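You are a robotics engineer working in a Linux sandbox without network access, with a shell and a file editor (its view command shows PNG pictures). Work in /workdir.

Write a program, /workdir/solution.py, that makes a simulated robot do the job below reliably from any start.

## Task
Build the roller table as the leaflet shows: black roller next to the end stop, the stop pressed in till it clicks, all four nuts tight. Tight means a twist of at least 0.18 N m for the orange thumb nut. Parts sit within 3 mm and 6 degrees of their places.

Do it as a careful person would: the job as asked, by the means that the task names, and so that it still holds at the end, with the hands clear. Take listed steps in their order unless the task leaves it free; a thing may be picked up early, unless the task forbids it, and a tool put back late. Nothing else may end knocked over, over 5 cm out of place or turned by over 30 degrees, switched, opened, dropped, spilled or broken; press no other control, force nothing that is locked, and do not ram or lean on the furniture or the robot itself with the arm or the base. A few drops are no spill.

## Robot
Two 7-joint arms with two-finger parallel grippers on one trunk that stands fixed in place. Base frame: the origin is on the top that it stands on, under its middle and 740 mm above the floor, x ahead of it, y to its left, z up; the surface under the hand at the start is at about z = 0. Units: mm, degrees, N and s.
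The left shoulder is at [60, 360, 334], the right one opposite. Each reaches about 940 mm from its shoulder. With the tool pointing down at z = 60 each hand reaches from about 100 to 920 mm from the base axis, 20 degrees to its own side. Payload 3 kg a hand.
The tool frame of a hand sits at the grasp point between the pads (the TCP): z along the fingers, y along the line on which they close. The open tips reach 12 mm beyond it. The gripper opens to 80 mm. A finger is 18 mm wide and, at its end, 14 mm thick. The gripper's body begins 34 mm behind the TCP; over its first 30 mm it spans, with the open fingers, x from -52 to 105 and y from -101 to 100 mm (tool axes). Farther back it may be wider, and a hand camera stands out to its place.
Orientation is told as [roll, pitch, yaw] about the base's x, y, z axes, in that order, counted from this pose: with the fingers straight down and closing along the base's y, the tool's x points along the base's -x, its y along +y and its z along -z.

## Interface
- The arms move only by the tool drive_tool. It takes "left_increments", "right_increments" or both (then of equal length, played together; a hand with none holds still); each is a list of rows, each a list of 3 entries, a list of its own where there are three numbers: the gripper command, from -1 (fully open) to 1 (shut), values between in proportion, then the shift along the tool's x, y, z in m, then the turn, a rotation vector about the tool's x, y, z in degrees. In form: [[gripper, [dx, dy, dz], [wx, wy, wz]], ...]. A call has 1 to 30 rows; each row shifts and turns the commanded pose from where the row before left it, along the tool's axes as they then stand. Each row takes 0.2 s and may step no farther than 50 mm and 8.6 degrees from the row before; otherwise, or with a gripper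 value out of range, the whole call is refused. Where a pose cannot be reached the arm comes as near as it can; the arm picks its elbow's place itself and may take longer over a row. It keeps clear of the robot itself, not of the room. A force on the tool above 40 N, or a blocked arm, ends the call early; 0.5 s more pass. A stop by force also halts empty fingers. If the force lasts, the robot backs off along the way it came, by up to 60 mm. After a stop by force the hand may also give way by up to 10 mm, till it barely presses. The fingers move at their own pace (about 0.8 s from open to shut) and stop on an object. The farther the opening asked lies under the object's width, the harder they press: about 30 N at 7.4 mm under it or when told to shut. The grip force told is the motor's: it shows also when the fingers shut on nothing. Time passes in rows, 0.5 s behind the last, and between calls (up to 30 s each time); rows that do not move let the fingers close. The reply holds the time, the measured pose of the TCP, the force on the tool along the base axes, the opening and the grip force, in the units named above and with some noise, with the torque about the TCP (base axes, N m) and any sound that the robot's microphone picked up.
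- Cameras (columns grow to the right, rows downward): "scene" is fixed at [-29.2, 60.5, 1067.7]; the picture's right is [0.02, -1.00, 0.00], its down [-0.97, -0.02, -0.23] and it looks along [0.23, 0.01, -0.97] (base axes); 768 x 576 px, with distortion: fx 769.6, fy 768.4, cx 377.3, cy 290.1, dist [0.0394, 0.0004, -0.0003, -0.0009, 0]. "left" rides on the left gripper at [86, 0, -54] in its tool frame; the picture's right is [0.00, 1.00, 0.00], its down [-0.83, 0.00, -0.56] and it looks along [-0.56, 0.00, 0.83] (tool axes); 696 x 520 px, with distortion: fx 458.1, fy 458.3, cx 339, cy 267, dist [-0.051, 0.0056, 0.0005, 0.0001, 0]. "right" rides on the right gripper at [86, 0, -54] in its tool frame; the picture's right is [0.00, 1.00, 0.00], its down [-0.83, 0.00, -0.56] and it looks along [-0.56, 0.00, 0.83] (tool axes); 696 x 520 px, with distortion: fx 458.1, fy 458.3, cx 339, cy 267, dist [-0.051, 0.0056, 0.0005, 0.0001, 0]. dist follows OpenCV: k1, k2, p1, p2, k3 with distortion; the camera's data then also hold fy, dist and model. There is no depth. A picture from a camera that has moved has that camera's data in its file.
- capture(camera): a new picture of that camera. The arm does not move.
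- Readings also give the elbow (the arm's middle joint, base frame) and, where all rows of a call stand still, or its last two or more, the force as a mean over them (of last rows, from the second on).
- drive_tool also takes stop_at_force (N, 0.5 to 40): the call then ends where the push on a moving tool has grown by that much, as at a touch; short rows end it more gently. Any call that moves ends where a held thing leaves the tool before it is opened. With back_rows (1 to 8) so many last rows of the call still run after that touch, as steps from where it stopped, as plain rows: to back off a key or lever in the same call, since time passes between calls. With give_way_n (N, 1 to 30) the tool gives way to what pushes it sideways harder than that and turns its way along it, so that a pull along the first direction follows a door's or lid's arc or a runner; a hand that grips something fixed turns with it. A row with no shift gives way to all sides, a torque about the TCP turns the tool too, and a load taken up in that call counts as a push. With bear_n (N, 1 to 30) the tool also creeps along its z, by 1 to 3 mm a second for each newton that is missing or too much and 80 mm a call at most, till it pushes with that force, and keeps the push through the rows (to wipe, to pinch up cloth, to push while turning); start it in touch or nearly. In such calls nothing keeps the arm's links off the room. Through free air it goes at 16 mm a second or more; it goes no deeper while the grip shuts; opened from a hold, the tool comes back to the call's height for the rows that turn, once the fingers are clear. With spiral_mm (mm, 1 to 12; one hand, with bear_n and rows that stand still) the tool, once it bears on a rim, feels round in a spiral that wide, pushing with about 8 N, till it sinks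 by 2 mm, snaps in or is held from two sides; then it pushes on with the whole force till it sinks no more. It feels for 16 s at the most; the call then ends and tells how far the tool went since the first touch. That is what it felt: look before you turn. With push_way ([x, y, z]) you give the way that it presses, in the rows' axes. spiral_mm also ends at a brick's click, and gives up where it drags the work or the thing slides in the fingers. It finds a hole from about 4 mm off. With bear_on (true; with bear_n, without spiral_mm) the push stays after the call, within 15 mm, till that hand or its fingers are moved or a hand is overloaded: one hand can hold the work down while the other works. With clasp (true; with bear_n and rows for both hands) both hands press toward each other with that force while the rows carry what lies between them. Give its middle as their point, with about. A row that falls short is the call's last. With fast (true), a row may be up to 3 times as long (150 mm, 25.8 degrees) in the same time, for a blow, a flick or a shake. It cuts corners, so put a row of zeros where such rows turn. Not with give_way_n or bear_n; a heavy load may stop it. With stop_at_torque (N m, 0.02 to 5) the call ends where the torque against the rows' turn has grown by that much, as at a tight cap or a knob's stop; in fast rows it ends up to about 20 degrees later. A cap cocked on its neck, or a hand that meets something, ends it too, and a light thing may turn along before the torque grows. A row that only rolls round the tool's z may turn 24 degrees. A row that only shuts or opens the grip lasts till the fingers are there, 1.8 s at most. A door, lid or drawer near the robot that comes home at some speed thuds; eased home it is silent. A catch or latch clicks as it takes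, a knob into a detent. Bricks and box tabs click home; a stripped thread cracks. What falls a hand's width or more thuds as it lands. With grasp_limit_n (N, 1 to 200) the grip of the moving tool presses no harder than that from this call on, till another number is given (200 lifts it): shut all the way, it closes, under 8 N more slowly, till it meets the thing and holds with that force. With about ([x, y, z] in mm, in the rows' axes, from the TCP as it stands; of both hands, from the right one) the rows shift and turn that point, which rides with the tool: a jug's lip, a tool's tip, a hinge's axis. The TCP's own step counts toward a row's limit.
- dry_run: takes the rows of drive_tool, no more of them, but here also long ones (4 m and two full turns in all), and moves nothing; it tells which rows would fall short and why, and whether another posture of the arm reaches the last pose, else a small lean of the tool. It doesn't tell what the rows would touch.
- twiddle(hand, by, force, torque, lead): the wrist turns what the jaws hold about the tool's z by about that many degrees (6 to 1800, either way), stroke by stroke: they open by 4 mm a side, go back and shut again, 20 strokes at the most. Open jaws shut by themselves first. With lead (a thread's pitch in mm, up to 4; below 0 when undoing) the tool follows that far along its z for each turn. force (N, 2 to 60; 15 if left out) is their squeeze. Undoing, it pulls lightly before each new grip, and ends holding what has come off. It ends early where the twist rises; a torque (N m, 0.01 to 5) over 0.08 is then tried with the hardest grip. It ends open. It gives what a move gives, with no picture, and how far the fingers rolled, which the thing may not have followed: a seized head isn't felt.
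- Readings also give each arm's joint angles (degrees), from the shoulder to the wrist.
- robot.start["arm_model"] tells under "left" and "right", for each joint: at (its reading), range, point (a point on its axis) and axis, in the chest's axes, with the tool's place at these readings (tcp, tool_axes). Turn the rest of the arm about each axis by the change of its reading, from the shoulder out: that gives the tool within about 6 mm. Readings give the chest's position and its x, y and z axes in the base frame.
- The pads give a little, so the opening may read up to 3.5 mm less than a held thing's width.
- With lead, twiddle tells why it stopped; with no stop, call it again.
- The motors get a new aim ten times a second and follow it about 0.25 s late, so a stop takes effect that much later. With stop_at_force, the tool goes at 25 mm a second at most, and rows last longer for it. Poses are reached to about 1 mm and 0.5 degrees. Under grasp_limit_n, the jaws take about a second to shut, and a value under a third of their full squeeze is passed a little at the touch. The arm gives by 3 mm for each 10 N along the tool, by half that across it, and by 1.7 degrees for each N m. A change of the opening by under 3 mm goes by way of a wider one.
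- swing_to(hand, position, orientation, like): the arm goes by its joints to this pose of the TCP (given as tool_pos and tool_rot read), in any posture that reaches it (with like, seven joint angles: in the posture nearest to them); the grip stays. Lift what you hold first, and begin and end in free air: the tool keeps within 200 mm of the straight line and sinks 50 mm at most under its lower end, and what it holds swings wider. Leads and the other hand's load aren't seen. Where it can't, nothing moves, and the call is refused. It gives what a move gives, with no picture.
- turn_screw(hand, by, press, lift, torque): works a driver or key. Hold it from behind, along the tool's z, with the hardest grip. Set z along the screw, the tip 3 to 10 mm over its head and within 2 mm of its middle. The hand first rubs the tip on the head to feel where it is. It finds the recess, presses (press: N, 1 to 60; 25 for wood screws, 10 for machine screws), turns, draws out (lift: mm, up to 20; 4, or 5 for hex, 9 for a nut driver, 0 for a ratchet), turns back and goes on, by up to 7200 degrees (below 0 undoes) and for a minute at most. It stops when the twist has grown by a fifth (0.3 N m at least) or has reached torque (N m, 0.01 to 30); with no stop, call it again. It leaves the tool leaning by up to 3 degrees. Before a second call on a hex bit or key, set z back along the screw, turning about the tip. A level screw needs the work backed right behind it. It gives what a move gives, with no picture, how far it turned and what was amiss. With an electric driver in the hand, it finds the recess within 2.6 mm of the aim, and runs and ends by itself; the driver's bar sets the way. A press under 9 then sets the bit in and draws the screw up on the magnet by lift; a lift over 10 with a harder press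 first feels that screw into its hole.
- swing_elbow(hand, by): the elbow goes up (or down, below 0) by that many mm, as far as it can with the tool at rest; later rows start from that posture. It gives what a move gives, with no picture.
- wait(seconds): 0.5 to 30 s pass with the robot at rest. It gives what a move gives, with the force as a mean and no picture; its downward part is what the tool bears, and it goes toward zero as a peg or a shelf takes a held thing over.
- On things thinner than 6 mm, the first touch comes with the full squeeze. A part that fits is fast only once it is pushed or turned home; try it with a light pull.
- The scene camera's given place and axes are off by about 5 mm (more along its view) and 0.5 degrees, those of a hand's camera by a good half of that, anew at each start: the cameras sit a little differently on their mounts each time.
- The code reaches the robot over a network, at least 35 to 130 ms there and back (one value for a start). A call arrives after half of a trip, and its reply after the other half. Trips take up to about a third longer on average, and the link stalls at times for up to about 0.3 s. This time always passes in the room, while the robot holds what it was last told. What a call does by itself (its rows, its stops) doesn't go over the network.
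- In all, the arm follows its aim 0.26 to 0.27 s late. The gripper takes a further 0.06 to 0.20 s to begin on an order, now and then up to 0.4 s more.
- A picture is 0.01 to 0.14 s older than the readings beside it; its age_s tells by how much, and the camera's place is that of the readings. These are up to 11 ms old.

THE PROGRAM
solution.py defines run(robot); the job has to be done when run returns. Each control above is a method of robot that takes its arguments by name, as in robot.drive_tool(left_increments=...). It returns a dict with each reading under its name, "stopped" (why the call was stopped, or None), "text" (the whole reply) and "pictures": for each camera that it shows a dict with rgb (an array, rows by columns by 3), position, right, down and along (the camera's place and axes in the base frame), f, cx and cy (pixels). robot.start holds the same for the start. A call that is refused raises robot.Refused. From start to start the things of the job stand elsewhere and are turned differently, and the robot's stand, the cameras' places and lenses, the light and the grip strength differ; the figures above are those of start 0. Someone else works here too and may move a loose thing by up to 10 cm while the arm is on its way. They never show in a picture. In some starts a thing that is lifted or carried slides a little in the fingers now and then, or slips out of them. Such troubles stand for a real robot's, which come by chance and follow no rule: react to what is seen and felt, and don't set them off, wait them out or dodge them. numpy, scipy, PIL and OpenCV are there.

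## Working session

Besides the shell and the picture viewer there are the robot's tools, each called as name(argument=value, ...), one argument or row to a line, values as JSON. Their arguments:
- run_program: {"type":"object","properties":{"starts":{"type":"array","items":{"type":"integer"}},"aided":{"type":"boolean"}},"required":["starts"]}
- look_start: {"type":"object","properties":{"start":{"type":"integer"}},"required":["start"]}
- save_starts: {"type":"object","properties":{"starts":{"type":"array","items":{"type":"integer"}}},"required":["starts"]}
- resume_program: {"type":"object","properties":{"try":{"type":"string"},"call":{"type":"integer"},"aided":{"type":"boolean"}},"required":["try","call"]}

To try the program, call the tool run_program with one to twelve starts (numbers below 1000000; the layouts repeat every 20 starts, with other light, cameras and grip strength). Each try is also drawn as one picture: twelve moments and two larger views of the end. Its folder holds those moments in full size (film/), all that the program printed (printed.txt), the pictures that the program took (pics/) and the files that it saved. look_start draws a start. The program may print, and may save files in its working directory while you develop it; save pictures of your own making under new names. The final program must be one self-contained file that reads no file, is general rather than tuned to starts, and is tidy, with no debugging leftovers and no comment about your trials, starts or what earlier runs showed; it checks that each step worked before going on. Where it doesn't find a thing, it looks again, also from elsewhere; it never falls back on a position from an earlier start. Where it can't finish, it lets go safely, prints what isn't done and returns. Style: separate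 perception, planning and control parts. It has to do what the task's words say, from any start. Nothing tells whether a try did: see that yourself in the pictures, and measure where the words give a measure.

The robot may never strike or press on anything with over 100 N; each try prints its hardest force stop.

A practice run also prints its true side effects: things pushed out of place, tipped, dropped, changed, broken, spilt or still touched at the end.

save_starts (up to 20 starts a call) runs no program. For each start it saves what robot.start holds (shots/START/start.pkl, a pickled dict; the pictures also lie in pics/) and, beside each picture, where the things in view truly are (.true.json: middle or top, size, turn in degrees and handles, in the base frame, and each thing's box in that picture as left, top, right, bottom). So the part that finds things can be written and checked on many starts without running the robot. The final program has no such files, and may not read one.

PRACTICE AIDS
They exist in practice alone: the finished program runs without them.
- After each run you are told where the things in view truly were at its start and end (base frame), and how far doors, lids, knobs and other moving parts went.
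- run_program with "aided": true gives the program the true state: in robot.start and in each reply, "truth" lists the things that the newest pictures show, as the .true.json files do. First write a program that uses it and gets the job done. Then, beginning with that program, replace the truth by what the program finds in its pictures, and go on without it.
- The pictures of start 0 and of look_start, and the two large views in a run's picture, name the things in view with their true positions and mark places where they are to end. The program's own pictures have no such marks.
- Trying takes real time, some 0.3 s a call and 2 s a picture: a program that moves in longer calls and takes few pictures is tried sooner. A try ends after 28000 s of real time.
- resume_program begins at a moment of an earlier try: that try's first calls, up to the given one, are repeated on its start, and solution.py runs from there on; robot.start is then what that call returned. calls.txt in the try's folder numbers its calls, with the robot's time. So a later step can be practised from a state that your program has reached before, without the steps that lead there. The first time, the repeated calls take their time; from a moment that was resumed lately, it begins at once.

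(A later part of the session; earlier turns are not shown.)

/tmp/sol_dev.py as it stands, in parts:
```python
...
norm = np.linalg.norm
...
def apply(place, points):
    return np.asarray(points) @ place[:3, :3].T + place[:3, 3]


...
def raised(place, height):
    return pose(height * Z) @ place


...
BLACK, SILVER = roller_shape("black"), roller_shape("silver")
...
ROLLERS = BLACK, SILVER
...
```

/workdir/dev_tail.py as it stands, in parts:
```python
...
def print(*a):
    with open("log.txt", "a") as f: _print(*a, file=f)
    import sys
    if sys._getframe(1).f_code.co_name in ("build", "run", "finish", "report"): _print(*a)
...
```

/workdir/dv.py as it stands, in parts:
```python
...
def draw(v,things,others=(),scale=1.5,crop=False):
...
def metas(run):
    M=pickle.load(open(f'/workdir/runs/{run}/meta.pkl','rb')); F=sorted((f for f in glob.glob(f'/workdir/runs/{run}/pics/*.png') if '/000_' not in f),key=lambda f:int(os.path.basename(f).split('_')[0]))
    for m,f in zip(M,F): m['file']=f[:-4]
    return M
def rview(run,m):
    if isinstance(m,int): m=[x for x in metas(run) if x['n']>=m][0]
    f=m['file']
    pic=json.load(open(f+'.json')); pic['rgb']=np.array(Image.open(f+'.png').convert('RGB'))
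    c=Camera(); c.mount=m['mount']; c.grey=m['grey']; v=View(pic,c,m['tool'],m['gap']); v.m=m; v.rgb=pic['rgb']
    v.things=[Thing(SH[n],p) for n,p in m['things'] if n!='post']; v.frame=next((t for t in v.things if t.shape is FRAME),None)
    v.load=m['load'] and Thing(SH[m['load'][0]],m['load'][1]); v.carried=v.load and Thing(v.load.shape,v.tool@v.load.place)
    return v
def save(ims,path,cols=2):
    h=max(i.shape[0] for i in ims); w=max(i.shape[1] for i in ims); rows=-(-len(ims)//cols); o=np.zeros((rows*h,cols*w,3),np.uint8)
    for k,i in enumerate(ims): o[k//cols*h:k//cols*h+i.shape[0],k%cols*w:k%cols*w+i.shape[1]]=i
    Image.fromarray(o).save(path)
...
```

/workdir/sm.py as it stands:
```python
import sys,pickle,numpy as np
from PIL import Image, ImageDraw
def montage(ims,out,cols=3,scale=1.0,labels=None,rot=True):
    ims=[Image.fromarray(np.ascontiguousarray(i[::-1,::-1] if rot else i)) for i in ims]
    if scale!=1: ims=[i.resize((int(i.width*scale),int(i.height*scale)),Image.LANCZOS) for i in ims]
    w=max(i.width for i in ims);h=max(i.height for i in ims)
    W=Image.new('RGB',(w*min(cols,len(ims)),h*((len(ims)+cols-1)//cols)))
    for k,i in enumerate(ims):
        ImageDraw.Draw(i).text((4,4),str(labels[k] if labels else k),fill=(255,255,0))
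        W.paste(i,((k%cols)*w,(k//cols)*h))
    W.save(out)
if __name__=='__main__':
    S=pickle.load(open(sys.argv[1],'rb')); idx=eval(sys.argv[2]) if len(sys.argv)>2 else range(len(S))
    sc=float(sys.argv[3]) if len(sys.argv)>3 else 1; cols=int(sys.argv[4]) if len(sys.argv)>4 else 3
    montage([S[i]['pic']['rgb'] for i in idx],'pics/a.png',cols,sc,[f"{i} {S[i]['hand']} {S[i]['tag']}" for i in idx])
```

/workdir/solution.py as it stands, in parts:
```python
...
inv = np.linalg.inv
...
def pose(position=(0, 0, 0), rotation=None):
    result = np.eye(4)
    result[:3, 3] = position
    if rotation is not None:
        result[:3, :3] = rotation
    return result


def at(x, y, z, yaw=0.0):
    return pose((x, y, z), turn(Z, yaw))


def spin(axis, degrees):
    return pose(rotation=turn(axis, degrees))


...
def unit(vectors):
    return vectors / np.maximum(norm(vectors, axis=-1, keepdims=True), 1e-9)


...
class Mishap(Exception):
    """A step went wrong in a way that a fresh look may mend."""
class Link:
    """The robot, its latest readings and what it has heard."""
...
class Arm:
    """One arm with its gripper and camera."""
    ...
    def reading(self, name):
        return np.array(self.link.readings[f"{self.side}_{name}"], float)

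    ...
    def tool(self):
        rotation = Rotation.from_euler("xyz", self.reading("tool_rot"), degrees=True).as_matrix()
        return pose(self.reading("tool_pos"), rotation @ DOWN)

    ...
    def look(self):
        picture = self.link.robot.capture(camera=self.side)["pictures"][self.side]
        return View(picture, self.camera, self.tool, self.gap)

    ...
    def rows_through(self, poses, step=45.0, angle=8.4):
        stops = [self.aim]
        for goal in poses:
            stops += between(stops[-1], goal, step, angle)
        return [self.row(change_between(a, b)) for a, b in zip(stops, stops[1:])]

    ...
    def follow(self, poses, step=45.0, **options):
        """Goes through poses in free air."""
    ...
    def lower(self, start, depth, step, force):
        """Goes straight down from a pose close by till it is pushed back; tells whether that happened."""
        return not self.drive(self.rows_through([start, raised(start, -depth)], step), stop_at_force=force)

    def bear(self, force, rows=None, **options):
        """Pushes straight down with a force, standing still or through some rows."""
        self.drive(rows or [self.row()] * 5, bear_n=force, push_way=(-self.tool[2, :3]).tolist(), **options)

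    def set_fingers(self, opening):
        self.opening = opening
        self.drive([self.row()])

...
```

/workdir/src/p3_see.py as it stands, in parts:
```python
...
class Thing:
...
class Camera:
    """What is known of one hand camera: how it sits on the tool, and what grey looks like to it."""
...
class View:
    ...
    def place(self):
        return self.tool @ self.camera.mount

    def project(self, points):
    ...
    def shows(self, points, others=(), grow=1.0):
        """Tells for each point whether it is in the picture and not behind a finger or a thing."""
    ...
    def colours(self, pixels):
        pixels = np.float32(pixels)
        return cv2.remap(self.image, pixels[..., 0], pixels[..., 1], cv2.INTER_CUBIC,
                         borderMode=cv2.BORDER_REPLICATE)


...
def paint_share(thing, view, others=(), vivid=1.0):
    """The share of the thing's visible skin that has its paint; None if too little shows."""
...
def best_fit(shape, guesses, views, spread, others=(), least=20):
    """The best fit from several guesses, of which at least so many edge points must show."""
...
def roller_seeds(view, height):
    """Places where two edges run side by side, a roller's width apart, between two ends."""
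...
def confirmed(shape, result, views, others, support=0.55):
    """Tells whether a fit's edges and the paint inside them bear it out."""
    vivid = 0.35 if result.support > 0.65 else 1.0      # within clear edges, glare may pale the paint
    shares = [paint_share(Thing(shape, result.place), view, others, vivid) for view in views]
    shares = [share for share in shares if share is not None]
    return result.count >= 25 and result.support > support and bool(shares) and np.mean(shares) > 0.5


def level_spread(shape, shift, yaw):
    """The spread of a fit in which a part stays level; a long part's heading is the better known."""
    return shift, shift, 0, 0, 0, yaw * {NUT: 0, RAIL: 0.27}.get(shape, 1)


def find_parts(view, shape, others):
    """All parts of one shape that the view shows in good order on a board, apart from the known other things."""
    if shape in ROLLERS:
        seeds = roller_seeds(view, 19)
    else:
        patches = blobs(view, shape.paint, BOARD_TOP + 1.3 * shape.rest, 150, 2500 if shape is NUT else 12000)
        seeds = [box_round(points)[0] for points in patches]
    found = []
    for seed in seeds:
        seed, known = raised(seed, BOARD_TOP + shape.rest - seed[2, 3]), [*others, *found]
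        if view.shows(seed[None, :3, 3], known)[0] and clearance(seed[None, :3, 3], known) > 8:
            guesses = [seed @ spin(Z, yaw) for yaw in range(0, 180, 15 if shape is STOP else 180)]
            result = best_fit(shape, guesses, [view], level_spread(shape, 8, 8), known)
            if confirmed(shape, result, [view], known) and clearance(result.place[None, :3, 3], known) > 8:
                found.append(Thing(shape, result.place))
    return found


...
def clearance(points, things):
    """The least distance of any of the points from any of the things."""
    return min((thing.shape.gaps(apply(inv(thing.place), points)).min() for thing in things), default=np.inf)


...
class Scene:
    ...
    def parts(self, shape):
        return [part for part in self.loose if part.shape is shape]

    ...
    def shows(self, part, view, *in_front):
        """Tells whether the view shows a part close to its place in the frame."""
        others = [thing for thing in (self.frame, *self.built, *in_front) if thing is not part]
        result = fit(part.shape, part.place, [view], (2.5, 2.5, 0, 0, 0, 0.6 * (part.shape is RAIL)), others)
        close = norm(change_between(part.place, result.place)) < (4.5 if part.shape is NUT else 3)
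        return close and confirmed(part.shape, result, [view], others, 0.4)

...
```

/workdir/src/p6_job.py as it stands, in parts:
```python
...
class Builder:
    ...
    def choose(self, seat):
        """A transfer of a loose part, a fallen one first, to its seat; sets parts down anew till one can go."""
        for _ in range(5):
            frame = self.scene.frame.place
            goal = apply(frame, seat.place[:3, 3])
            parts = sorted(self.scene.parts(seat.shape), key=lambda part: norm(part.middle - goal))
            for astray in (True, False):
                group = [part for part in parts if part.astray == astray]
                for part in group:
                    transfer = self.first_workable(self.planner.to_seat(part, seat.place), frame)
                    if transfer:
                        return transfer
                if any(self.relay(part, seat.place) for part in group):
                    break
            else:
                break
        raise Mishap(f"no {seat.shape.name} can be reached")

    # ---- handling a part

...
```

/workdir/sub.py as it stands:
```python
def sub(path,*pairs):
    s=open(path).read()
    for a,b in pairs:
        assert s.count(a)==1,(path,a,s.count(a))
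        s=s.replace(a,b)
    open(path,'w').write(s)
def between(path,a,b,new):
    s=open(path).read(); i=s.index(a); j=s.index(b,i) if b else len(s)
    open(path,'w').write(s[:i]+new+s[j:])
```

```bash
cd /workdir; sed -n 259,286p runs/040_start95/log.txt | sed -e "s/, /,/g" | cut -c1-200; grep -l "== topple" runs/*/log.txt; grep "scene" runs/040_start96/log.txt | head -1
```

```text
   plan (0,'right',1.1,[318.0,-167.0,17.0],[1.0,0.0,11.6],[0.0,12.0,0.0],[329.0,-176.0,17.0],0,(12,-2),[1.0,12.0,89.0]) 11
#167 378.8 drive r6  [318.9,-155.2,77.7] [0.8,12.0,88.7] F [0.8,0.3,0.0] T -0.01 gap 26.6 q [16.0,162.0,-29.0]  
#168 look
   fit refit rail [0.0,1.42,-0.06,-0.0,-0.0,0.0] 1.0 68
#169 382.2 drive r14 {'stop_at_force': 6} [318.8,-166.5,30.0] [0.8,12.0,88.8] F [-0.6,-1.3,-0.4] T 0.02 gap 26.6 q [8.0,160.0,-17.0]  
#170 383.2 drive r1  [318.7,-166.5,30.0] [0.3,11.9,88.6] F [0.1,-0.8,-0.3] T -0.02 gap 10.9 q [8.0,160.0,-16.0]  
#171 384.4 drive r3  [318.5,-166.7,42.1] [0.3,11.9,88.6] F [0.0,0.4,0.2] T -0.03 gap 10.9 q [10.0,161.0,-19.0]  
== put_down
#172 385.8 drive r4  [328.8,-175.3,52.2] [0.3,12.0,90.1] F [0.4,-0.1,0.1] T 0.01 gap 10.9 q [10.0,161.0,-24.0]  
#173 look
   fit find_in_hand rail [-0.0,-0.04,-1.89,0.0,-0.39,0.01] 0.86 30
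#174 387.1 drive r2  [328.1,-175.5,36.0] [0.2,12.5,90.0] F [0.6,-0.2,-1.0] T 0.0 gap 10.9 q [8.0,160.0,-19.0]  
#175 389.0 drive r13 {'stop_at_force': 3} [329.4,-173.9,30.5] [0.2,12.3,90.0] F [0.5,1.0,-0.2] T 0.04 gap 10.9 q [7.0,159.0,-18.0] row 7 (right): touch 
#176 390.0 drive r1  [329.4,-173.9,30.4] [0.2,12.3,90.0] F [0.3,0.2,0.4] T 0.02 gap 26.0 q [7.0,159.0,-18.0]  
== topple
#177 394.2 drive r18  [301.5,-175.3,42.7] [0.2,12.3,90.0] F [0.5,0.2,0.1] T -0.02 gap 26.0 q [10.0,164.0,-17.0]  
#178 396.4 drive r8  [300.7,-168.5,83.8] [0.2,12.3,90.0] F [-0.5,0.6,-0.4] T 0.0 gap 26.0 q [15.0,166.0,-30.0]  
#179 look
== inspect
#180 400.1 drive r15  [354.6,-174.8,142.2] [-0.1,33.8,0.0] F [0.1,-0.1,-0.2] T 0.02 gap 80.0 q [8.0,144.0,15.0]  
#181 look
#182 404.1 drive r16  [297.6,-132.1,179.8] [0.1,4.9,-70.1] F [0.3,-0.2,-0.9] T -0.03 gap 80.0 q [24.0,168.0,94.0]  
#183 look
#184 407.6 drive r14  [311.3,-175.4,147.0] [-0.1,15.0,0.0] F [-0.1,-1.3,0.2] T -0.02 gap 80.0 q [7.0,163.0,22.0]  
#185 look
#186 411.7 drive r17  [313.3,-178.5,147.5] [-0.2,15.0,70.2] F [0.2,0.5,0.9] T 0.03 gap 80.0 q [8.0,163.0,-24.0]  
#187 look
   stray rail [314.0,-175.0,14.0] -> ([318.3,-174.7,17.0],[-0.0,1.0,0.03],-89) 5
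runs/040_start95/log.txt
   scene fra:299,141,0/-97 lea:450,122,0/-96 rai:319,453,14/93 bla:293,528,21/92 sil:254,418,21/3 sil:248,546,21/3 sil:251,482,21/3 sil:257,354,21/3 end:234,-182,33/-178 rai:329,-176,14/90 nut:205,-231,18/32 nut:205,-286,18/179 nut:261,-286,18/90 nut:261,-231,18/180 sil:230,-76,21/1 [[1.75, 0.06, -1.2, 0.16, 0.07, -0.07], [0.89, -0.55, -1.35, -0.45, 0.24, 0.3]]
```

```bash
cd /workdir; cat > v.py <<'E'
from dv import *
ims=[]
M=metas('040_start95'); print([m['n'] for m in M if 160<m['n']<215])
for m in M:
    if 168<m['n']<190:
        v=rview('040_start95',m); ims.append(v.rgb[::1,::1])
save([cv2.resize(i,None,fx=.7,fy=.7) for i in ims[:6]],'/tmp/a.png',3)
E
python v.py
```

```text
[161, 163, 165, 168, 173, 179, 181, 183, 185, 187, 190, 195, 201, 203, 205, 207, 209, 211, 213]
```

```bash
cd /workdir; grep -l "def topple" runs/*/solution.py | cut -d/ -f2 | cut -d_ -f1 | uniq -c | tr '\n' ' '; echo; grep -H "stray rail" runs/*/log.txt | grep -v 040_start95 | cut -c1-150 | tail -50
```

```text
      2 022       2 023       6 024       1 025       4 026       3 027       3 028       2 029       2 030       2 031      12 032      12 033       1 034       1 035       1 036      12 037      12 038      12 039      12 040 
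runs/023_start15/log.txt:   stray rail [375.0, 322.0, 20.0] -> ([373.2, 324.8, 6.0], [0.0, -0.01, 1.0], 88) 4
runs/023_start15/log.txt:   stray rail [335.0, -175.0, 20.0] -> ([335.1, -175.1, 14.0], [0.0, -0.01, 1.0], 90) 4
runs/024_start20/log.txt:   stray rail [339.0, 437.0, 20.0] -> ([338.7, 437.3, 14.3], [0.0, -0.0, 1.0], 90) 5
runs/027_start0/log.txt:   stray rail [383.0, 443.0, 20.0] -> ([384.8, 442.9, 6.3], [0.0, -0.0, 1.0], 90) 5
runs/027_start0/log.txt:   stray rail [337.0, 440.0, 14.0] -> ([336.9, 440.3, 14.2], [-0.0, 0.0, 1.0], 90) 5
runs/027_start0/log.txt:   stray rail [357.0, -180.0, 20.0] -> ([357.7, -181.3, 12.5], [0.04, 0.21, 0.98], 101) 5
runs/027_start0/log.txt:   stray rail [481.0, -180.0, 6.0] -> ([480.7, -180.2, 6.0], [0.0, -0.0, 1.0], 90) 5
runs/027_start1/log.txt:   stray rail [400.0, 305.0, 20.0] -> ([403.9, 305.6, 6.1], [-0.0, -0.0, 1.0], 91) 5
runs/027_start1/log.txt:   stray rail [356.0, 442.0, 14.0] -> ([356.0, 442.5, 14.1], [-0.0, 0.0, 1.0], 91) 5
runs/027_start1/log.txt:   stray rail [367.0, -148.0, 20.0] -> ([369.0, -147.1, 6.2], [0.0, 0.0, 1.0], 89) 5
runs/027_start1/log.txt:   stray rail [357.0, 443.0, 14.0] -> ([357.5, 443.5, 14.2], [0.0, -0.0, 1.0], 91) 5
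runs/027_start8/log.txt:   stray rail [387.0, -149.0, 20.0] -> ([385.8, -150.0, 6.1], [0.0, -0.0, 1.0], 81) 5
runs/027_start8/log.txt:   stray rail [356.0, 451.0, 20.0] -> ([357.0, 451.4, 11.7], [-0.04, 0.18, 0.98], 82) 5
runs/027_start8/log.txt:   stray rail [480.0, -175.0, 6.0] -> ([480.9, -175.4, 6.1], [-0.0, 0.0, 1.0], -90) 5
runs/032_start31/log.txt:   stray rail [299.0, -173.0, 20.0] -> ([299.6, -172.4, 13.9], [0.0, -0.07, 1.0], 92) 5
runs/032_start31/log.txt:   stray rail [330.0, -175.0, 14.0] -> ([329.2, -175.1, 14.0], [0.0, -0.0, 1.0], 90) 5
runs/032_start36/log.txt:   stray rail [329.0, -176.0, 20.0] -> ([328.7, -176.6, 14.1], [0.0, -0.0, 1.0], 89) 5
runs/033_start39/log.txt:   stray rail [339.0, 485.0, 20.0] -> ([339.2, 484.3, 14.0], [0.0, 0.0, 1.0], 89) 5
runs/033_start45/log.txt:   stray rail [350.0, 437.0, 20.0] -> ([351.0, 436.8, 14.3], [-0.0, 0.0, 1.0], 87) 5
runs/033_start48/log.txt:   stray rail [301.0, -163.0, 20.0] -> ([301.0, -163.5, 14.2], [0.0, -0.05, 1.0], 90) 5
runs/033_start49/log.txt:   stray rail [298.0, -156.0, 20.0] -> ([297.6, -155.8, 13.9], [0.0, -0.0, 1.0], 90) 5
runs/037_start55/log.txt:   stray rail [327.0, -130.0, 20.0] -> ([326.9, -132.2, 17.2], [0.02, -0.04, 1.0], 90) 5
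runs/037_start61/log.txt:   stray rail [344.0, 469.0, 20.0] -> ([342.8, 468.4, 14.6], [-0.0, 0.0, 1.0], 92) 5
runs/038_start69/log.txt:   stray rail [311.0, -153.0, 20.0] -> ([311.1, -153.2, 14.1], [0.0, -0.0, 1.0], 90) 5
runs/038_start72/log.txt:   stray rail [328.0, -176.0, 20.0] -> ([329.3, -176.5, 13.7], [0.0, 0.0, 1.0], 90) 5
runs/039_start78/log.txt:   stray rail [438.0, 462.0, 20.0] -> ([441.9, 465.6, 6.3], [-0.0, -0.0, 1.0], 93) 5
runs/039_start78/log.txt:   stray rail [408.0, 464.0, 20.0] -> ([407.7, 462.3, 6.6], [-0.0, -0.03, 1.0], 89) 5
runs/039_start86/log.txt:   stray rail [313.0, -150.0, 20.0] -> ([313.6, -150.4, 13.9], [0.0, -0.0, 1.0], 91) 5
runs/040_start89/log.txt:   stray rail [314.0, -150.0, 20.0] -> ([314.2, -150.2, 13.9], [0.0, -0.0, 1.0], 90) 5
runs/040_start94/log.txt:   stray rail [289.0, 449.0, 20.0] -> ([289.0, 448.4, 14.4], [-0.0, -0.0, 1.0], 90) 4
runs/040_start97/log.txt:   stray rail [329.0, 477.0, 20.0] -> ([329.3, 476.7, 14.5], [0.0, -0.0, 1.0], 88) 5
```

View /tmp/a.png

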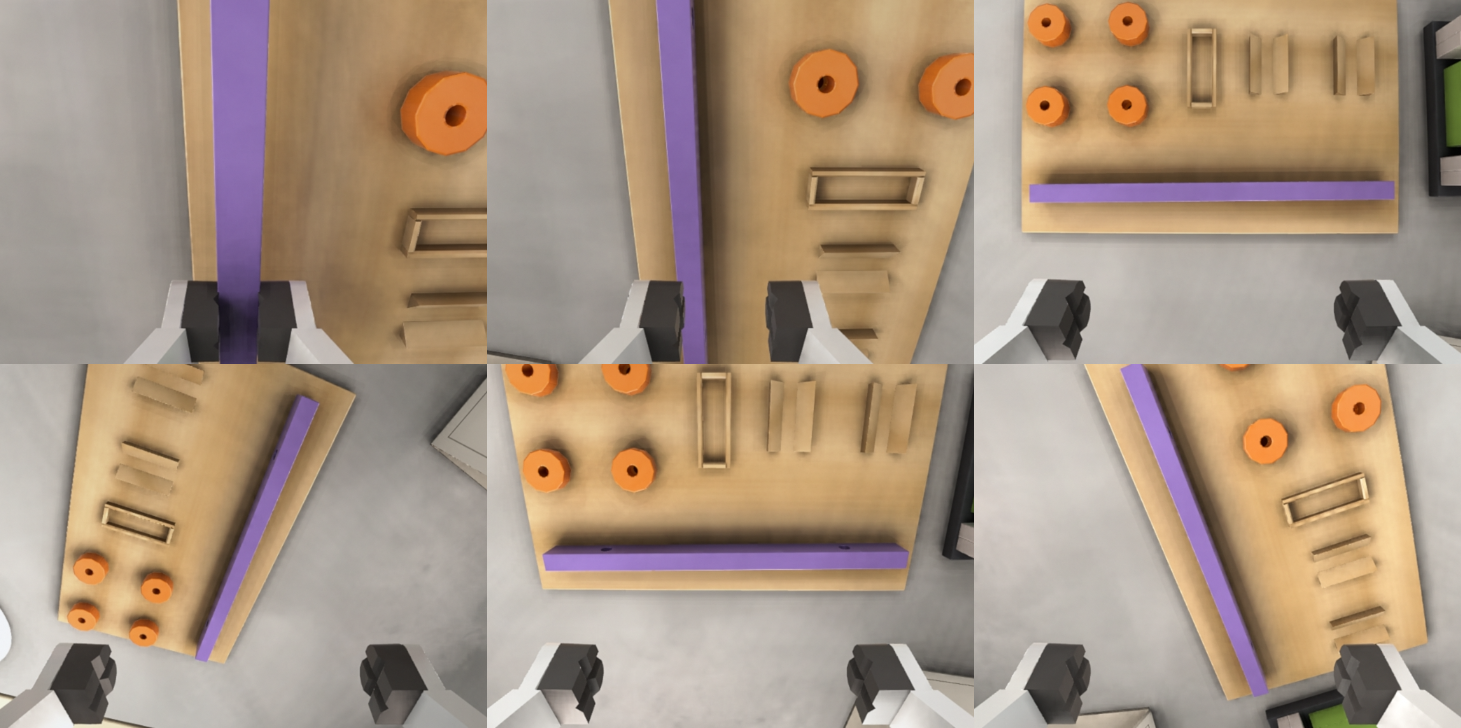

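```bash
cd /workdir; grep -n " 38[4-9]\.\| 39[0-6]\." runs/040_start95/calls.txt; cat > v.py <<'E'
from dv import *
M=metas('040_start96'); 
for m in M[:14]: print(m['n'],m['side'],m['tool'][:3,3].round(),[n for n,p in m['things']].count('black roller'))
fin=rview('040_start96',38); blk=[t for t in fin.things if t.shape is BLACK][0]
ims=[]
for m in M[:12]:
    if m['tool'][2,3]>330:
        m['mount']=[x for x in M if x['side']==m['side']][-1 if m['side']=='right' else -1]['mount']
        v=rview('040_start96',m); ims.append(draw(v,[blk],scale=1))
save(ims,'/tmp/a.png',2)
E
python v.py
```

```text
171:171 384.4 s drive_tool
172:172 385.8 s drive_tool
173:173 385.9 s capture
174:174 387.1 s drive_tool
175:175 389.0 s drive_tool
176:176 390.0 s drive_tool
177:177 394.2 s drive_tool
178:178 396.4 s drive_tool
179:179 396.4 s capture
6 left [350. 453. 339.] 0
8 left [349. 130. 341.] 0
11 left [353. 228. 156.] 0
14 left [310. 162. 146.] 0
16 left [303. 105. 146.] 0
18 left [327.  31. 158.] 0
23 right [ 351. -169.  340.] 0
26 right [351. 130. 340.] 0
28 right [346. 226. 158.] 0
30 right [307. 162. 144.] 0
32 right [299. 106. 144.] 0
34 right [325.  30. 157.] 0
38 right [ 260. -182.   97.] 1
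44 right [281.   1.  96.] 1
```

View /tmp/a.png

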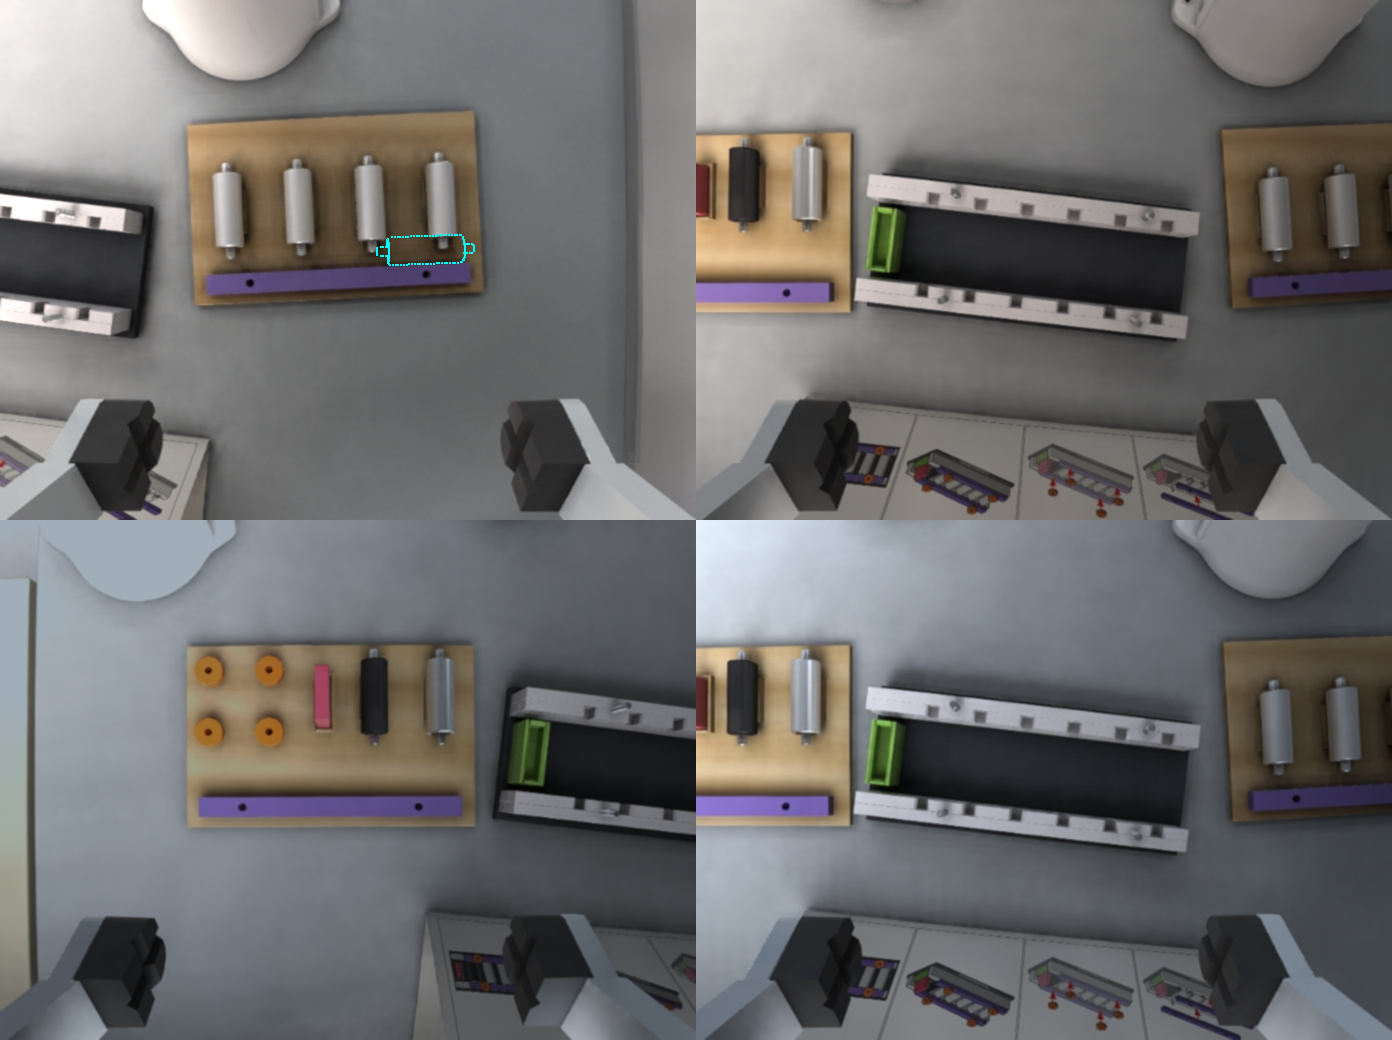

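```bash
cd /workdir; cat > v.py <<'E'
from dv import *
import sys, sol_dev, pickle
out=[]
for run in sys.argv[2:]:
    M=metas(run)
    first=[m for m in M if any(n=='end stop' for n,p in m['things'])][0]; fin=rview(run,first)
    mounts={s:[x for x in M if x['side']==s and x['n']>=first['n']][:1] or [x for x in M if x['side']==s][-1:] for s in ('left','right')}
    for m in M:
        if m['n']>=first['n']: break
        if m['tool'][2,3]<330: continue
        m['mount']=mounts[m['side']][0]['mount']; v=rview(run,m)
        known=[t for t in fin.things if t.shape not in ROLLERS]
        seeds=roller_seeds(v,19)
        for seed in seeds:
            seed=raised(seed,21.3-seed[2,3])
            if not(v.shows(seed[None,:3,3],known)[0] and clearance(seed[None,:3,3],known)>8): continue
            r=best_fit(BLACK,[seed],[v],level_spread(BLACK,8,8),known)
            for shape in ROLLERS:
                if confirmed(shape,r,[v],known,.45) and clearance(r.place[None,:3,3],known)>8:
                    t=Thing(shape,r.place)
                    good=[x for x in fin.things if x.shape in ROLLERS and norm(x.middle-t.middle)<5 and x.shape is shape and abs(x.place[0,0])>.9]
                    col=np.median(v.colours(v.project(apply(r.place,[(x,y,11) for x in (-24,-12,0,12,24) for y in (-5,0,5)]))[None])[0],0)
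                    out.append((run,m['n'],shape.name,bool(good),r.support,r.score,r.crosswise,r.count,paint_share(t,v,known),col,t.middle))
pickle.dump(out,open(f'/tmp/sv_{sys.argv[1]}.pkl','wb'))
E
A=$(ls runs | grep "^03[789]_\|^040_" | awk 'NR%2'); B=$(ls runs | grep "^03[789]_\|^040_" | awk 'NR%2==0'); (OMP_NUM_THREADS=1 python v.py a $A & OMP_NUM_THREADS=1 python v.py b $B; wait); cat > v2.py <<'E'
import pickle,numpy as np
np.set_printoptions(precision=2,suppress=True,linewidth=200)
R=pickle.load(open('/tmp/sv_a.pkl','rb'))+pickle.load(open('/tmp/sv_b.pkl','rb'))
for name in ('black roller','silver roller'):
    G=[r for r in R if r[2]==name and r[3]]
    A=np.array([r[4:9] for r in G],float); print(name,len(G)); print(np.percentile(A,[0,1,5,25,50],axis=0))
    if name[0]=='b': print(np.percentile([r[9].mean() for r in G],[0,50,95,100]))
    for r in R:
        if r[2]==name and not r[3]: print(r[0],r[1],np.array(r[4:9],float),r[9].round(),r[10].round())
E
python v2.py | cut -c1-150 | head -70
```

```text
black roller 141
[[  0.83   0.59   0.66 128.     1.  ]
 [  0.85   0.6    0.78 128.     1.  ]
 [  0.89   0.64   0.86 128.     1.  ]
 [  0.93   0.69   0.92 129.     1.  ]
 [  0.95   0.71   0.95 130.     1.  ]]
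[23.39 37.89 43.38 47.58]
037_start61 5 [  0.46   0.33   0.46 128.     0.52] [74. 62. 47.] [333. 513.  21.]
037_start61 7 [  0.52   0.38   0.32 130.     0.56] [107.  88.  65.] [ 229. -151.   21.]
037_start61 20 [  0.53   0.38   0.39 148.     0.56] [106.  87.  64.] [ 229. -151.   21.]
038_start63 5 [  0.5    0.34   0.42 153.     0.52] [73. 58. 42.] [297. 528.  21.]
038_start67 6 [  0.46   0.4    0.34 128.     0.6 ] [73. 60. 47.] [291. 516.  21.]
038_start67 6 [  0.54   0.43   0.48 129.     0.64] [67. 56. 45.] [292. 453.  21.]
038_start73 22 [  0.47   0.29   0.5  155.     0.52] [51. 45. 36.] [ 237. -115.   21.]
039_start79 22 [  0.52   0.39   0.39 129.     0.52] [90. 77. 57.] [ 228. -151.   21.]
040_start91 7 [  0.48   0.34   0.41 152.     0.6 ] [74. 62. 46.] [308. 533.  21.]
040_start91 7 [  0.48   0.35   0.41 130.     0.56] [72. 59. 44.] [313. 469.  21.]
037_start62 5 [  0.51   0.39   0.42 129.     0.56] [72. 59. 48.] [300. 521.  21.]
040_start96 6 [  0.59   0.44   0.52 129.     0.52] [73. 58. 41.] [295. 526.  21.]
040_start96 8 [  0.92   0.69   0.85 130.     1.  ] [48. 44. 45.] [ 231. -137.   21.]
040_start96 23 [  0.95   0.72   0.92 155.     1.  ] [31. 31. 33.] [ 230. -136.   21.]
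040_start96 26 [  0.94   0.71   0.91 130.     0.96] [46. 45. 48.] [ 230. -136.   21.]
silver roller 530
[[  0.67   0.48   0.61 127.     0.75]
 [  0.74   0.55   0.72 127.     0.95]
 [  0.84   0.65   0.79 128.     1.  ]
 [  0.92   0.74   0.91 129.     1.  ]
 [  0.98   0.82   0.99 131.     1.  ]]
037_start44 5 [  0.45   0.31   0.47 115.     0.59] [93. 89. 87.] [320. 271.  21.]
037_start53 5 [  0.5    0.32   0.79 119.     0.55] [103. 100.  94.] [239. 304.  21.]
037_start53 5 [  0.49   0.31   0.56 130.     0.65] [151. 144. 138.] [261. 357.  21.]
037_start57 5 [  0.47   0.3    0.57 113.     0.62] [93. 91. 91.] [342. 283.  21.]
038_start67 6 [  0.5    0.33   0.57 158.     0.52] [97. 90. 75.] [295. 319.  21.]
038_start73 5 [  0.47   0.32   0.7  119.     0.55] [98. 96. 85.] [240. 304.  21.]
039_start75 7 [ 0.56  0.53  0.2  59.    1.  ] [106. 106. 104.] [261. -19.  21.]
039_start75 18 [  0.48   0.28   0.78 110.     0.62] [87. 90. 89.] [215. -32.  21.]
039_start75 20 [ 0.52  0.49  0.05 54.    1.  ] [100. 102. 101.] [262. -19.  21.]
039_start83 7 [  0.5    0.38   0.1  110.     0.95] [73. 74. 75.] [238. 297.  21.]
039_start83 20 [  0.52   0.36   0.04 106.     1.  ] [77. 78. 79.] [238. 297.  21.]
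040_start91 7 [ 0.48  0.35  1.   29.    1.  ] [103. 102. 100.] [394. 233.  21.]
040_start95 22 [ 0.53  0.47  0.29 74.    0.67] [90. 92. 92.] [259. -22.  21.]
037_start60 29 [ 0.6   0.52  0.14 53.    0.67] [90. 91. 92.] [299. -26.  21.]
037_start60 29 [  0.46   0.41   0.07 119.     1.  ] [81. 83. 84.] [293. 281.  21.]
038_start72 6 [  0.5    0.32   0.59 121.     0.55] [107. 109. 110.] [315. 292.  21.]
038_start72 9 [  0.47   0.34   0.38 117.     1.  ] [130. 131. 134.] [260. 287.  21.]
038_start72 25 [  0.52   0.41   0.47 123.     0.6 ] [120. 109.  90.] [ 191. -180.   21.]
038_start74 9 [  0.52   0.34   0.68 130.     0.68] [113. 114. 116.] [258. 409.  21.]
038_start74 22 [ 0.53  0.35  0.61 85.    0.71] [106. 104.  91.] [335. -26.  21.]
039_start78 7 [ 0.53  0.38  0.64 43.    1.  ] [132. 130. 126.] [493. 282.  21.]
039_start80 26 [  0.5    0.38   0.15 119.     0.95] [84. 86. 87.] [294. 281.  21.]
039_start84 22 [  0.46   0.35   0.44 128.     0.84] [140. 133. 123.] [241. -84.  21.]
040_start90 7 [  0.48   0.36   0.25 115.     0.9 ] [90. 92. 93.] [267. 295.  21.]
040_start90 22 [  0.5    0.3    0.18 107.     0.85] [94. 96. 96.] [262. 295.  21.]
040_start96 6 [  0.51   0.34   0.65 157.     0.6 ] [140. 125. 117.] [305. 318.  21.]
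```

```bash
cd /workdir; python - <<'E'
from sub import sub
sub('src/p3_see.py',("""            if confirmed(shape, result, [view], known) and clearance(result.place[None, :3, 3], known) > 8:
""","""            plain = confirmed(shape, result, [view], known, 0.65 if shape in ROLLERS else 0.55)
            if plain and clearance(result.place[None, :3, 3], known) > 8:
"""))
sub('src/p6_job.py',("""            else:
                break
        raise Mishap(f"no {seat""","""            else:
                break
        if seat.mishaps and self.scene.parts(seat.shape):
            self.scene.loose.remove(self.scene.parts(seat.shape)[0])    # it may be mistaken: look for it afresh
        raise Mishap(f"no {seat"""))
E
cat > exp_head.py <<'E'

def mk(robot):
    link = Link(robot); a = Arm.__new__(Arm); a.link, a.side, a.camera = link, 'right', Camera(); a.load = None; a.aim = a.tool; a.opening = 0
    return a
def say(a, t): print(t, a.tool[:3, 3].round(1), a.reading('ft_force'), round(a.gap, 1))
E
cat > exp.py <<'E'
def run(robot):
    a = mk(robot); t0 = a.tool
    for name, shift in (('board', (0, 0, 0)), ('table', (60, 0, -8))):
        if name == 'table':
            a.follow([raised(a.aim, 12), pose((60, 0, 12)) @ t0, pose((60, 0, -3)) @ t0], step=10); a.lower(a.aim, 12, 1.5, 3)
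        for k in range(3):
            s = a.aim; a.bear(8, a.rows_through([pose((0, -10 * (-1) ** k, 0)) @ s], 1.0)); say(a, name)
E
cat src/p*.py exp_head.py exp.py > solution.py
```

```text
(no output)
```

resume_program(
  try="040_start95",
  call=175,
)

```text
start 95: the program ran to its end; ended at 409 s after 8 calls; force stops 0; side effects: outfeed guide1 is still touched; picture: runs/041_start95/film.png
truly, at the start (base frame, mm): roller table frame middle [256.0, 130.0, 36.0], turned -88.0 degrees; silver roller middle [290.0, 552.0, 21.0], turned -96.0 degrees; silver roller middle [283.0, 488.0, 21.0], turned -96.0 degrees; silver roller middle [276.0, 425.0, 21.0], turned -96.0 degrees; silver roller middle [269.0, 361.0, 21.0], turned -96.0 degrees; silver roller middle [230.0, -76.0, 21.0], turned -90.0 degrees; black brake roller middle [230.0, -136.0, 21.0], turned -90.0 degrees; purple guide rail middle [345.0, 449.0, 14.0], turned -96.0 degrees; purple guide rail middle [329.0, -176.0, 14.0], turned -90.0 degrees; orange thumb nut middle [205.0, -231.0, 16.0], turned -90.0 degrees; orange thumb nut middle [205.0, -286.0, 16.0], turned -90.0 degrees; orange thumb nut middle [261.0, -231.0, 16.0], turned -90.0 degrees; orange thumb nut middle [261.0, -286.0, 16.0], turned -90.0 degrees; pink end stop middle [233.0, -182.0, 33.0], turned -90.0 degrees; leaflet middle [551.0, 137.0, 133.0], turned -101.0 degrees; right parts board of the roller table middle [263.0, -176.0, 8.0], turned -90.0 degrees
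truly, at the end (base frame, mm): roller table frame middle [255.0, 127.0, 36.0], turned -88.0 degrees; silver roller middle [252.0, 241.0, 41.0], turned -88.0 degrees; silver roller middle [254.0, 201.0, 41.0], turned -88.0 degrees; silver roller middle [255.0, 161.0, 41.0], turned -88.0 degrees; silver roller middle [256.0, 121.0, 41.0], turned -88.0 degrees; silver roller middle [257.0, 81.0, 41.0], turned -88.0 degrees; black brake roller middle [258.0, 41.0, 41.0], turned -88.0 degrees; purple guide rail middle [299.0, 143.0, 56.0], turned -88.0 degrees; purple guide rail middle [390.0, -184.0, 9.0], turned -90.0 degrees; orange thumb nut middle [205.0, -231.0, 16.0], turned -90.0 degrees; orange thumb nut middle [205.0, -286.0, 16.0], turned -90.0 degrees; orange thumb nut middle [261.0, -231.0, 16.0], turned -90.0 degrees; orange thumb nut middle [261.0, -286.0, 16.0], turned -90.0 degrees; pink end stop middle [259.0, -1.0, 55.0], turned -88.0 degrees; right parts board of the roller table middle [263.0, -176.0, 8.0], turned -90.0 degrees; left parts board of the roller table middle [280.0, 456.0, 8.0], turned -96.0 degrees
board [ 329.5 -183.3   29.7] [-1.   2.8  9. ] 10.9
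board [ 329.7 -174.9   29.9] [-0.7 -1.8  7.1] 10.9
board [ 329.4 -184.2   29.7] [-1.1  1.7 10.2] 10.9
table [ 390.  -183.5   21.7] [-0.5  0.2  8.6] 10.9
table [ 389.5 -174.9   21.8] [ 0.2 -1.6  6.5] 10.9
table [ 389.6 -183.2   21.7] [-1.3  1.8  8.9] 10.9
```

```bash
cd /workdir; cat > exp.py <<'E'
LEAN, SIGN = 17, 1
def run(robot):
    a = mk(robot); t0 = a.tool
    held = inv(t0) @ at(329.4, -174.5, 17, 90)
    seat = at(329, -176, 14, 90 if SIGN > 0 else -90) @ pose((0, -9, -6)) @ spin(X, 90 - LEAN) @ pose((0, 9, 6)) @ spin(X, -90) @ spin(Z, 0 if SIGN > 0 else 180)
    start = raised(seat, 6) @ inv(held)
    a.follow([raised(a.aim, 15), raised(start, 10), start], step=10); a.lower(start, 14, 1.5, 3); say(a, 'down')
    a.set_fingers(17); say(a, 'loose')
    way = unit(seat[:3, 2] * (1, 1, 0))
    a.follow([pose(across * way + up * Z) @ a.aim for across, up in ((2, 0.5), (10, 8), (22, 12))], step=1.5); say(a, 'pushed')
    a.look()
    a.follow([raised(a.aim, 50)], step=10)
E
cat src/p*.py exp_head.py exp.py > solution.py
```

```text
(no output)
```

resume_program(
  try="040_start95",
  call=175,
)

```text
start 95: the program ran to its end; ended at 401 s after 6 calls; force stops 0; side effects: none; picture: runs/042_start95/film.png
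truly, at the start (base frame, mm): roller table frame middle [256.0, 130.0, 36.0], turned -88.0 degrees; silver roller middle [290.0, 552.0, 21.0], turned -96.0 degrees; silver roller middle [283.0, 488.0, 21.0], turned -96.0 degrees; silver roller middle [276.0, 425.0, 21.0], turned -96.0 degrees; silver roller middle [269.0, 361.0, 21.0], turned -96.0 degrees; silver roller middle [230.0, -76.0, 21.0], turned -90.0 degrees; black brake roller middle [230.0, -136.0, 21.0], turned -90.0 degrees; purple guide rail middle [345.0, 449.0, 14.0], turned -96.0 degrees; purple guide rail middle [329.0, -176.0, 14.0], turned -90.0 degrees; orange thumb nut middle [205.0, -231.0, 16.0], turned -90.0 degrees; orange thumb nut middle [205.0, -286.0, 16.0], turned -90.0 degrees; orange thumb nut middle [261.0, -231.0, 16.0], turned -90.0 degrees; orange thumb nut middle [261.0, -286.0, 16.0], turned -90.0 degrees; pink end stop middle [233.0, -182.0, 33.0], turned -90.0 degrees; leaflet middle [551.0, 137.0, 133.0], turned -101.0 degrees; right parts board of the roller table middle [263.0, -176.0, 8.0], turned -90.0 degrees
truly, at the end (base frame, mm): roller table frame middle [255.0, 127.0, 36.0], turned -88.0 degrees; silver roller middle [252.0, 241.0, 41.0], turned -88.0 degrees; silver roller middle [254.0, 201.0, 41.0], turned -88.0 degrees; silver roller middle [255.0, 161.0, 41.0], turned -88.0 degrees; silver roller middle [256.0, 121.0, 41.0], turned -88.0 degrees; silver roller middle [257.0, 81.0, 41.0], turned -88.0 degrees; black brake roller middle [258.0, 41.0, 41.0], turned -88.0 degrees; purple guide rail middle [299.0, 143.0, 56.0], turned -88.0 degrees; purple guide rail middle [337.0, -177.0, 17.0], turned -90.0 degrees; orange thumb nut middle [205.0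, -231.0, 16.0], turned -90.0 degrees; orange thumb nut middle [205.0, -286.0, 16.0], turned -90.0 degrees; orange thumb nut middle [261.0, -231.0, 16.0], turned -90.0 degrees; pink end stop middle [259.0, -1.0, 55.0], turned -88.0 degrees; right parts board of the roller table middle [263.0, -176.0, 8.0], turned -90.0 degrees; left parts board of the roller table middle [280.0, 456.0, 8.0], turned -96.0 degrees; leaflet middle [551.0, 137.0, 133.0], turned -101.0 degrees
down [ 337.2 -176.2   31.6] [-0.3  0.4 -0.6] 10.9
loose [ 337.2 -176.2   31.5] [0.6 0.1 0.2] 17.1
pushed [ 315.3 -175.6   44. ] [ 0.1 -0.5  0. ] 17.1
```

```bash
cd /workdir; python - <<'E'
from sub import sub
sub('exp.py',("""    a.follow([pose(across * way + up * Z) @ a.aim for across, up in ((2, 0.5), (10, 8), (22, 12))], step=1.5); say(a, 'pushed')
    a.look()
""","""    s = a.aim; a.look()
    for across, up in ((2, 0.5), (4, 2.4), (6, 4.3), (8, 6.1), (10, 8), (13, 9), (16, 10)):
        a.follow([pose(across * way + up * Z) @ s], step=1.5); say(a, 'pushed'); a.look()
"""))
E
cat src/p*.py exp_head.py exp.py > solution.py
```

```text
(no output)
```

resume_program(
  try="040_start95",
  call=175,
)

```text
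start 95: the program ran to its end; ended at 406 s after 19 calls; force stops 0; side effects: none; picture: runs/043_start95/film.png
truly, at the start (base frame, mm): roller table frame middle [256.0, 130.0, 36.0], turned -88.0 degrees; silver roller middle [290.0, 552.0, 21.0], turned -96.0 degrees; silver roller middle [283.0, 488.0, 21.0], turned -96.0 degrees; silver roller middle [276.0, 425.0, 21.0], turned -96.0 degrees; silver roller middle [269.0, 361.0, 21.0], turned -96.0 degrees; silver roller middle [230.0, -76.0, 21.0], turned -90.0 degrees; black brake roller middle [230.0, -136.0, 21.0], turned -90.0 degrees; purple guide rail middle [345.0, 449.0, 14.0], turned -96.0 degrees; purple guide rail middle [329.0, -176.0, 14.0], turned -90.0 degrees; orange thumb nut middle [205.0, -231.0, 16.0], turned -90.0 degrees; orange thumb nut middle [205.0, -286.0, 16.0], turned -90.0 degrees; orange thumb nut middle [261.0, -231.0, 16.0], turned -90.0 degrees; orange thumb nut middle [261.0, -286.0, 16.0], turned -90.0 degrees; pink end stop middle [233.0, -182.0, 33.0], turned -90.0 degrees; leaflet middle [551.0, 137.0, 133.0], turned -101.0 degrees; right parts board of the roller table middle [263.0, -176.0, 8.0], turned -90.0 degrees
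truly, at the end (base frame, mm): roller table frame middle [255.0, 127.0, 36.0], turned -88.0 degrees; silver roller middle [252.0, 241.0, 41.0], turned -88.0 degrees; silver roller middle [254.0, 201.0, 41.0], turned -88.0 degrees; silver roller middle [255.0, 161.0, 41.0], turned -88.0 degrees; silver roller middle [256.0, 121.0, 41.0], turned -88.0 degrees; silver roller middle [257.0, 81.0, 41.0], turned -88.0 degrees; black brake roller middle [258.0, 41.0, 41.0], turned -88.0 degrees; purple guide rail middle [299.0, 143.0, 56.0], turned -88.0 degrees; purple guide rail middle [337.0, -177.0, 17.0], turned -90.0 degrees; orange thumb nut middle [205.0, -231.0, 16.0], turned -90.0 degrees; orange thumb nut middle [205.0, -286.0, 16.0], turned -90.0 degrees; orange thumb nut middle [261.0, -231.0, 16.0], turned -90.0 degrees; pink end stop middle [259.0, -1.0, 55.0], turned -88.0 degrees; right parts board of the roller table middle [263.0, -176.0, 8.0], turned -90.0 degrees; left parts board of the roller table middle [280.0, 456.0, 8.0], turned -96.0 degrees; leaflet middle [551.0, 137.0, 133.0], turned -101.0 degrees
down [ 337.2 -176.2   31.6] [-0.3  0.4 -0.6] 10.9
loose [ 337.2 -176.2   31.5] [0.6 0.1 0.2] 17.1
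pushed [ 335.4 -175.6   32.4] [-0.2  0.   0.3] 17.1
pushed [ 333.2 -176.2   33.9] [ 0.2 -0.7 -0.1] 17.2
pushed [ 331.2 -176.5   35.7] [-1.   0.2 -0.3] 17.2
pushed [ 329.3 -176.    37.9] [ 0.  -0.2  0.2] 17.1
pushed [ 327.  -176.3   39.8] [-0.6  0.1 -0.3] 17.1
pushed [ 324.2 -176.2   40.9] [ 0.3  0.5 -0.7] 17.1
pushed [ 320.5 -175.8   41.5] [-0.4 -0.4 -0.6] 17.1
```

```bash
cd /workdir; cat > strip.py <<'E'
import sys,glob,cv2,numpy as np
F=sorted(f for f in glob.glob(f'runs/{sys.argv[1]}/pics/*_right.png') if '/000_' not in f)[-8:]
cv2.imwrite('/tmp/a.png',np.hstack([cv2.imread(f)[:, 250:430] for f in F])); print(len(F))
E
python strip.py 043_start95
```

```text
8
```

View /tmp/a.png

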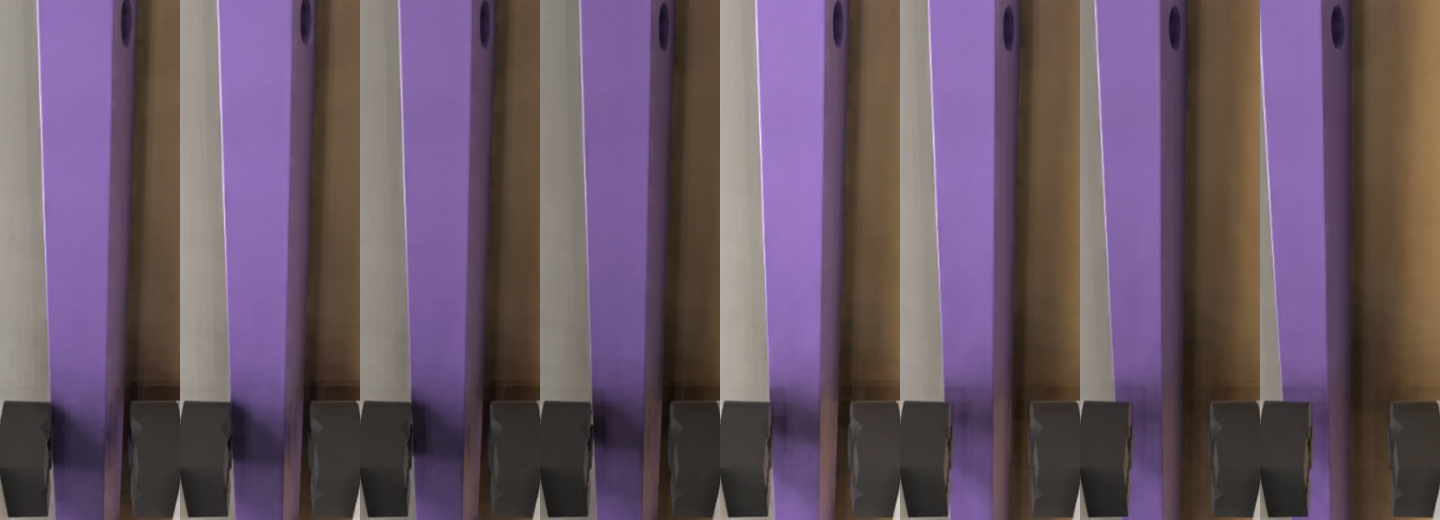

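```bash
cd /workdir; git status 2>/dev/null | head -1; grep -n "plain = \|seat.mishaps and" src/*.py; cat > exp.py <<'E'
def run(robot):
    a = mk(robot); a.opening = 26
    a.follow([pose(33 * X) @ a.aim], step=2); say(a, 'pushed'); a.look()
    a.follow([raised(a.aim, 50)], step=10); a.look()
E
cat src/p*.py exp_head.py exp.py > solution.py
```

```text
src/p3_see.py:362:            plain = confirmed(shape, result, [view], known, 0.65 if shape in ROLLERS else 0.55)
src/p6_job.py:172:        if seat.mishaps and self.scene.parts(seat.shape):
```

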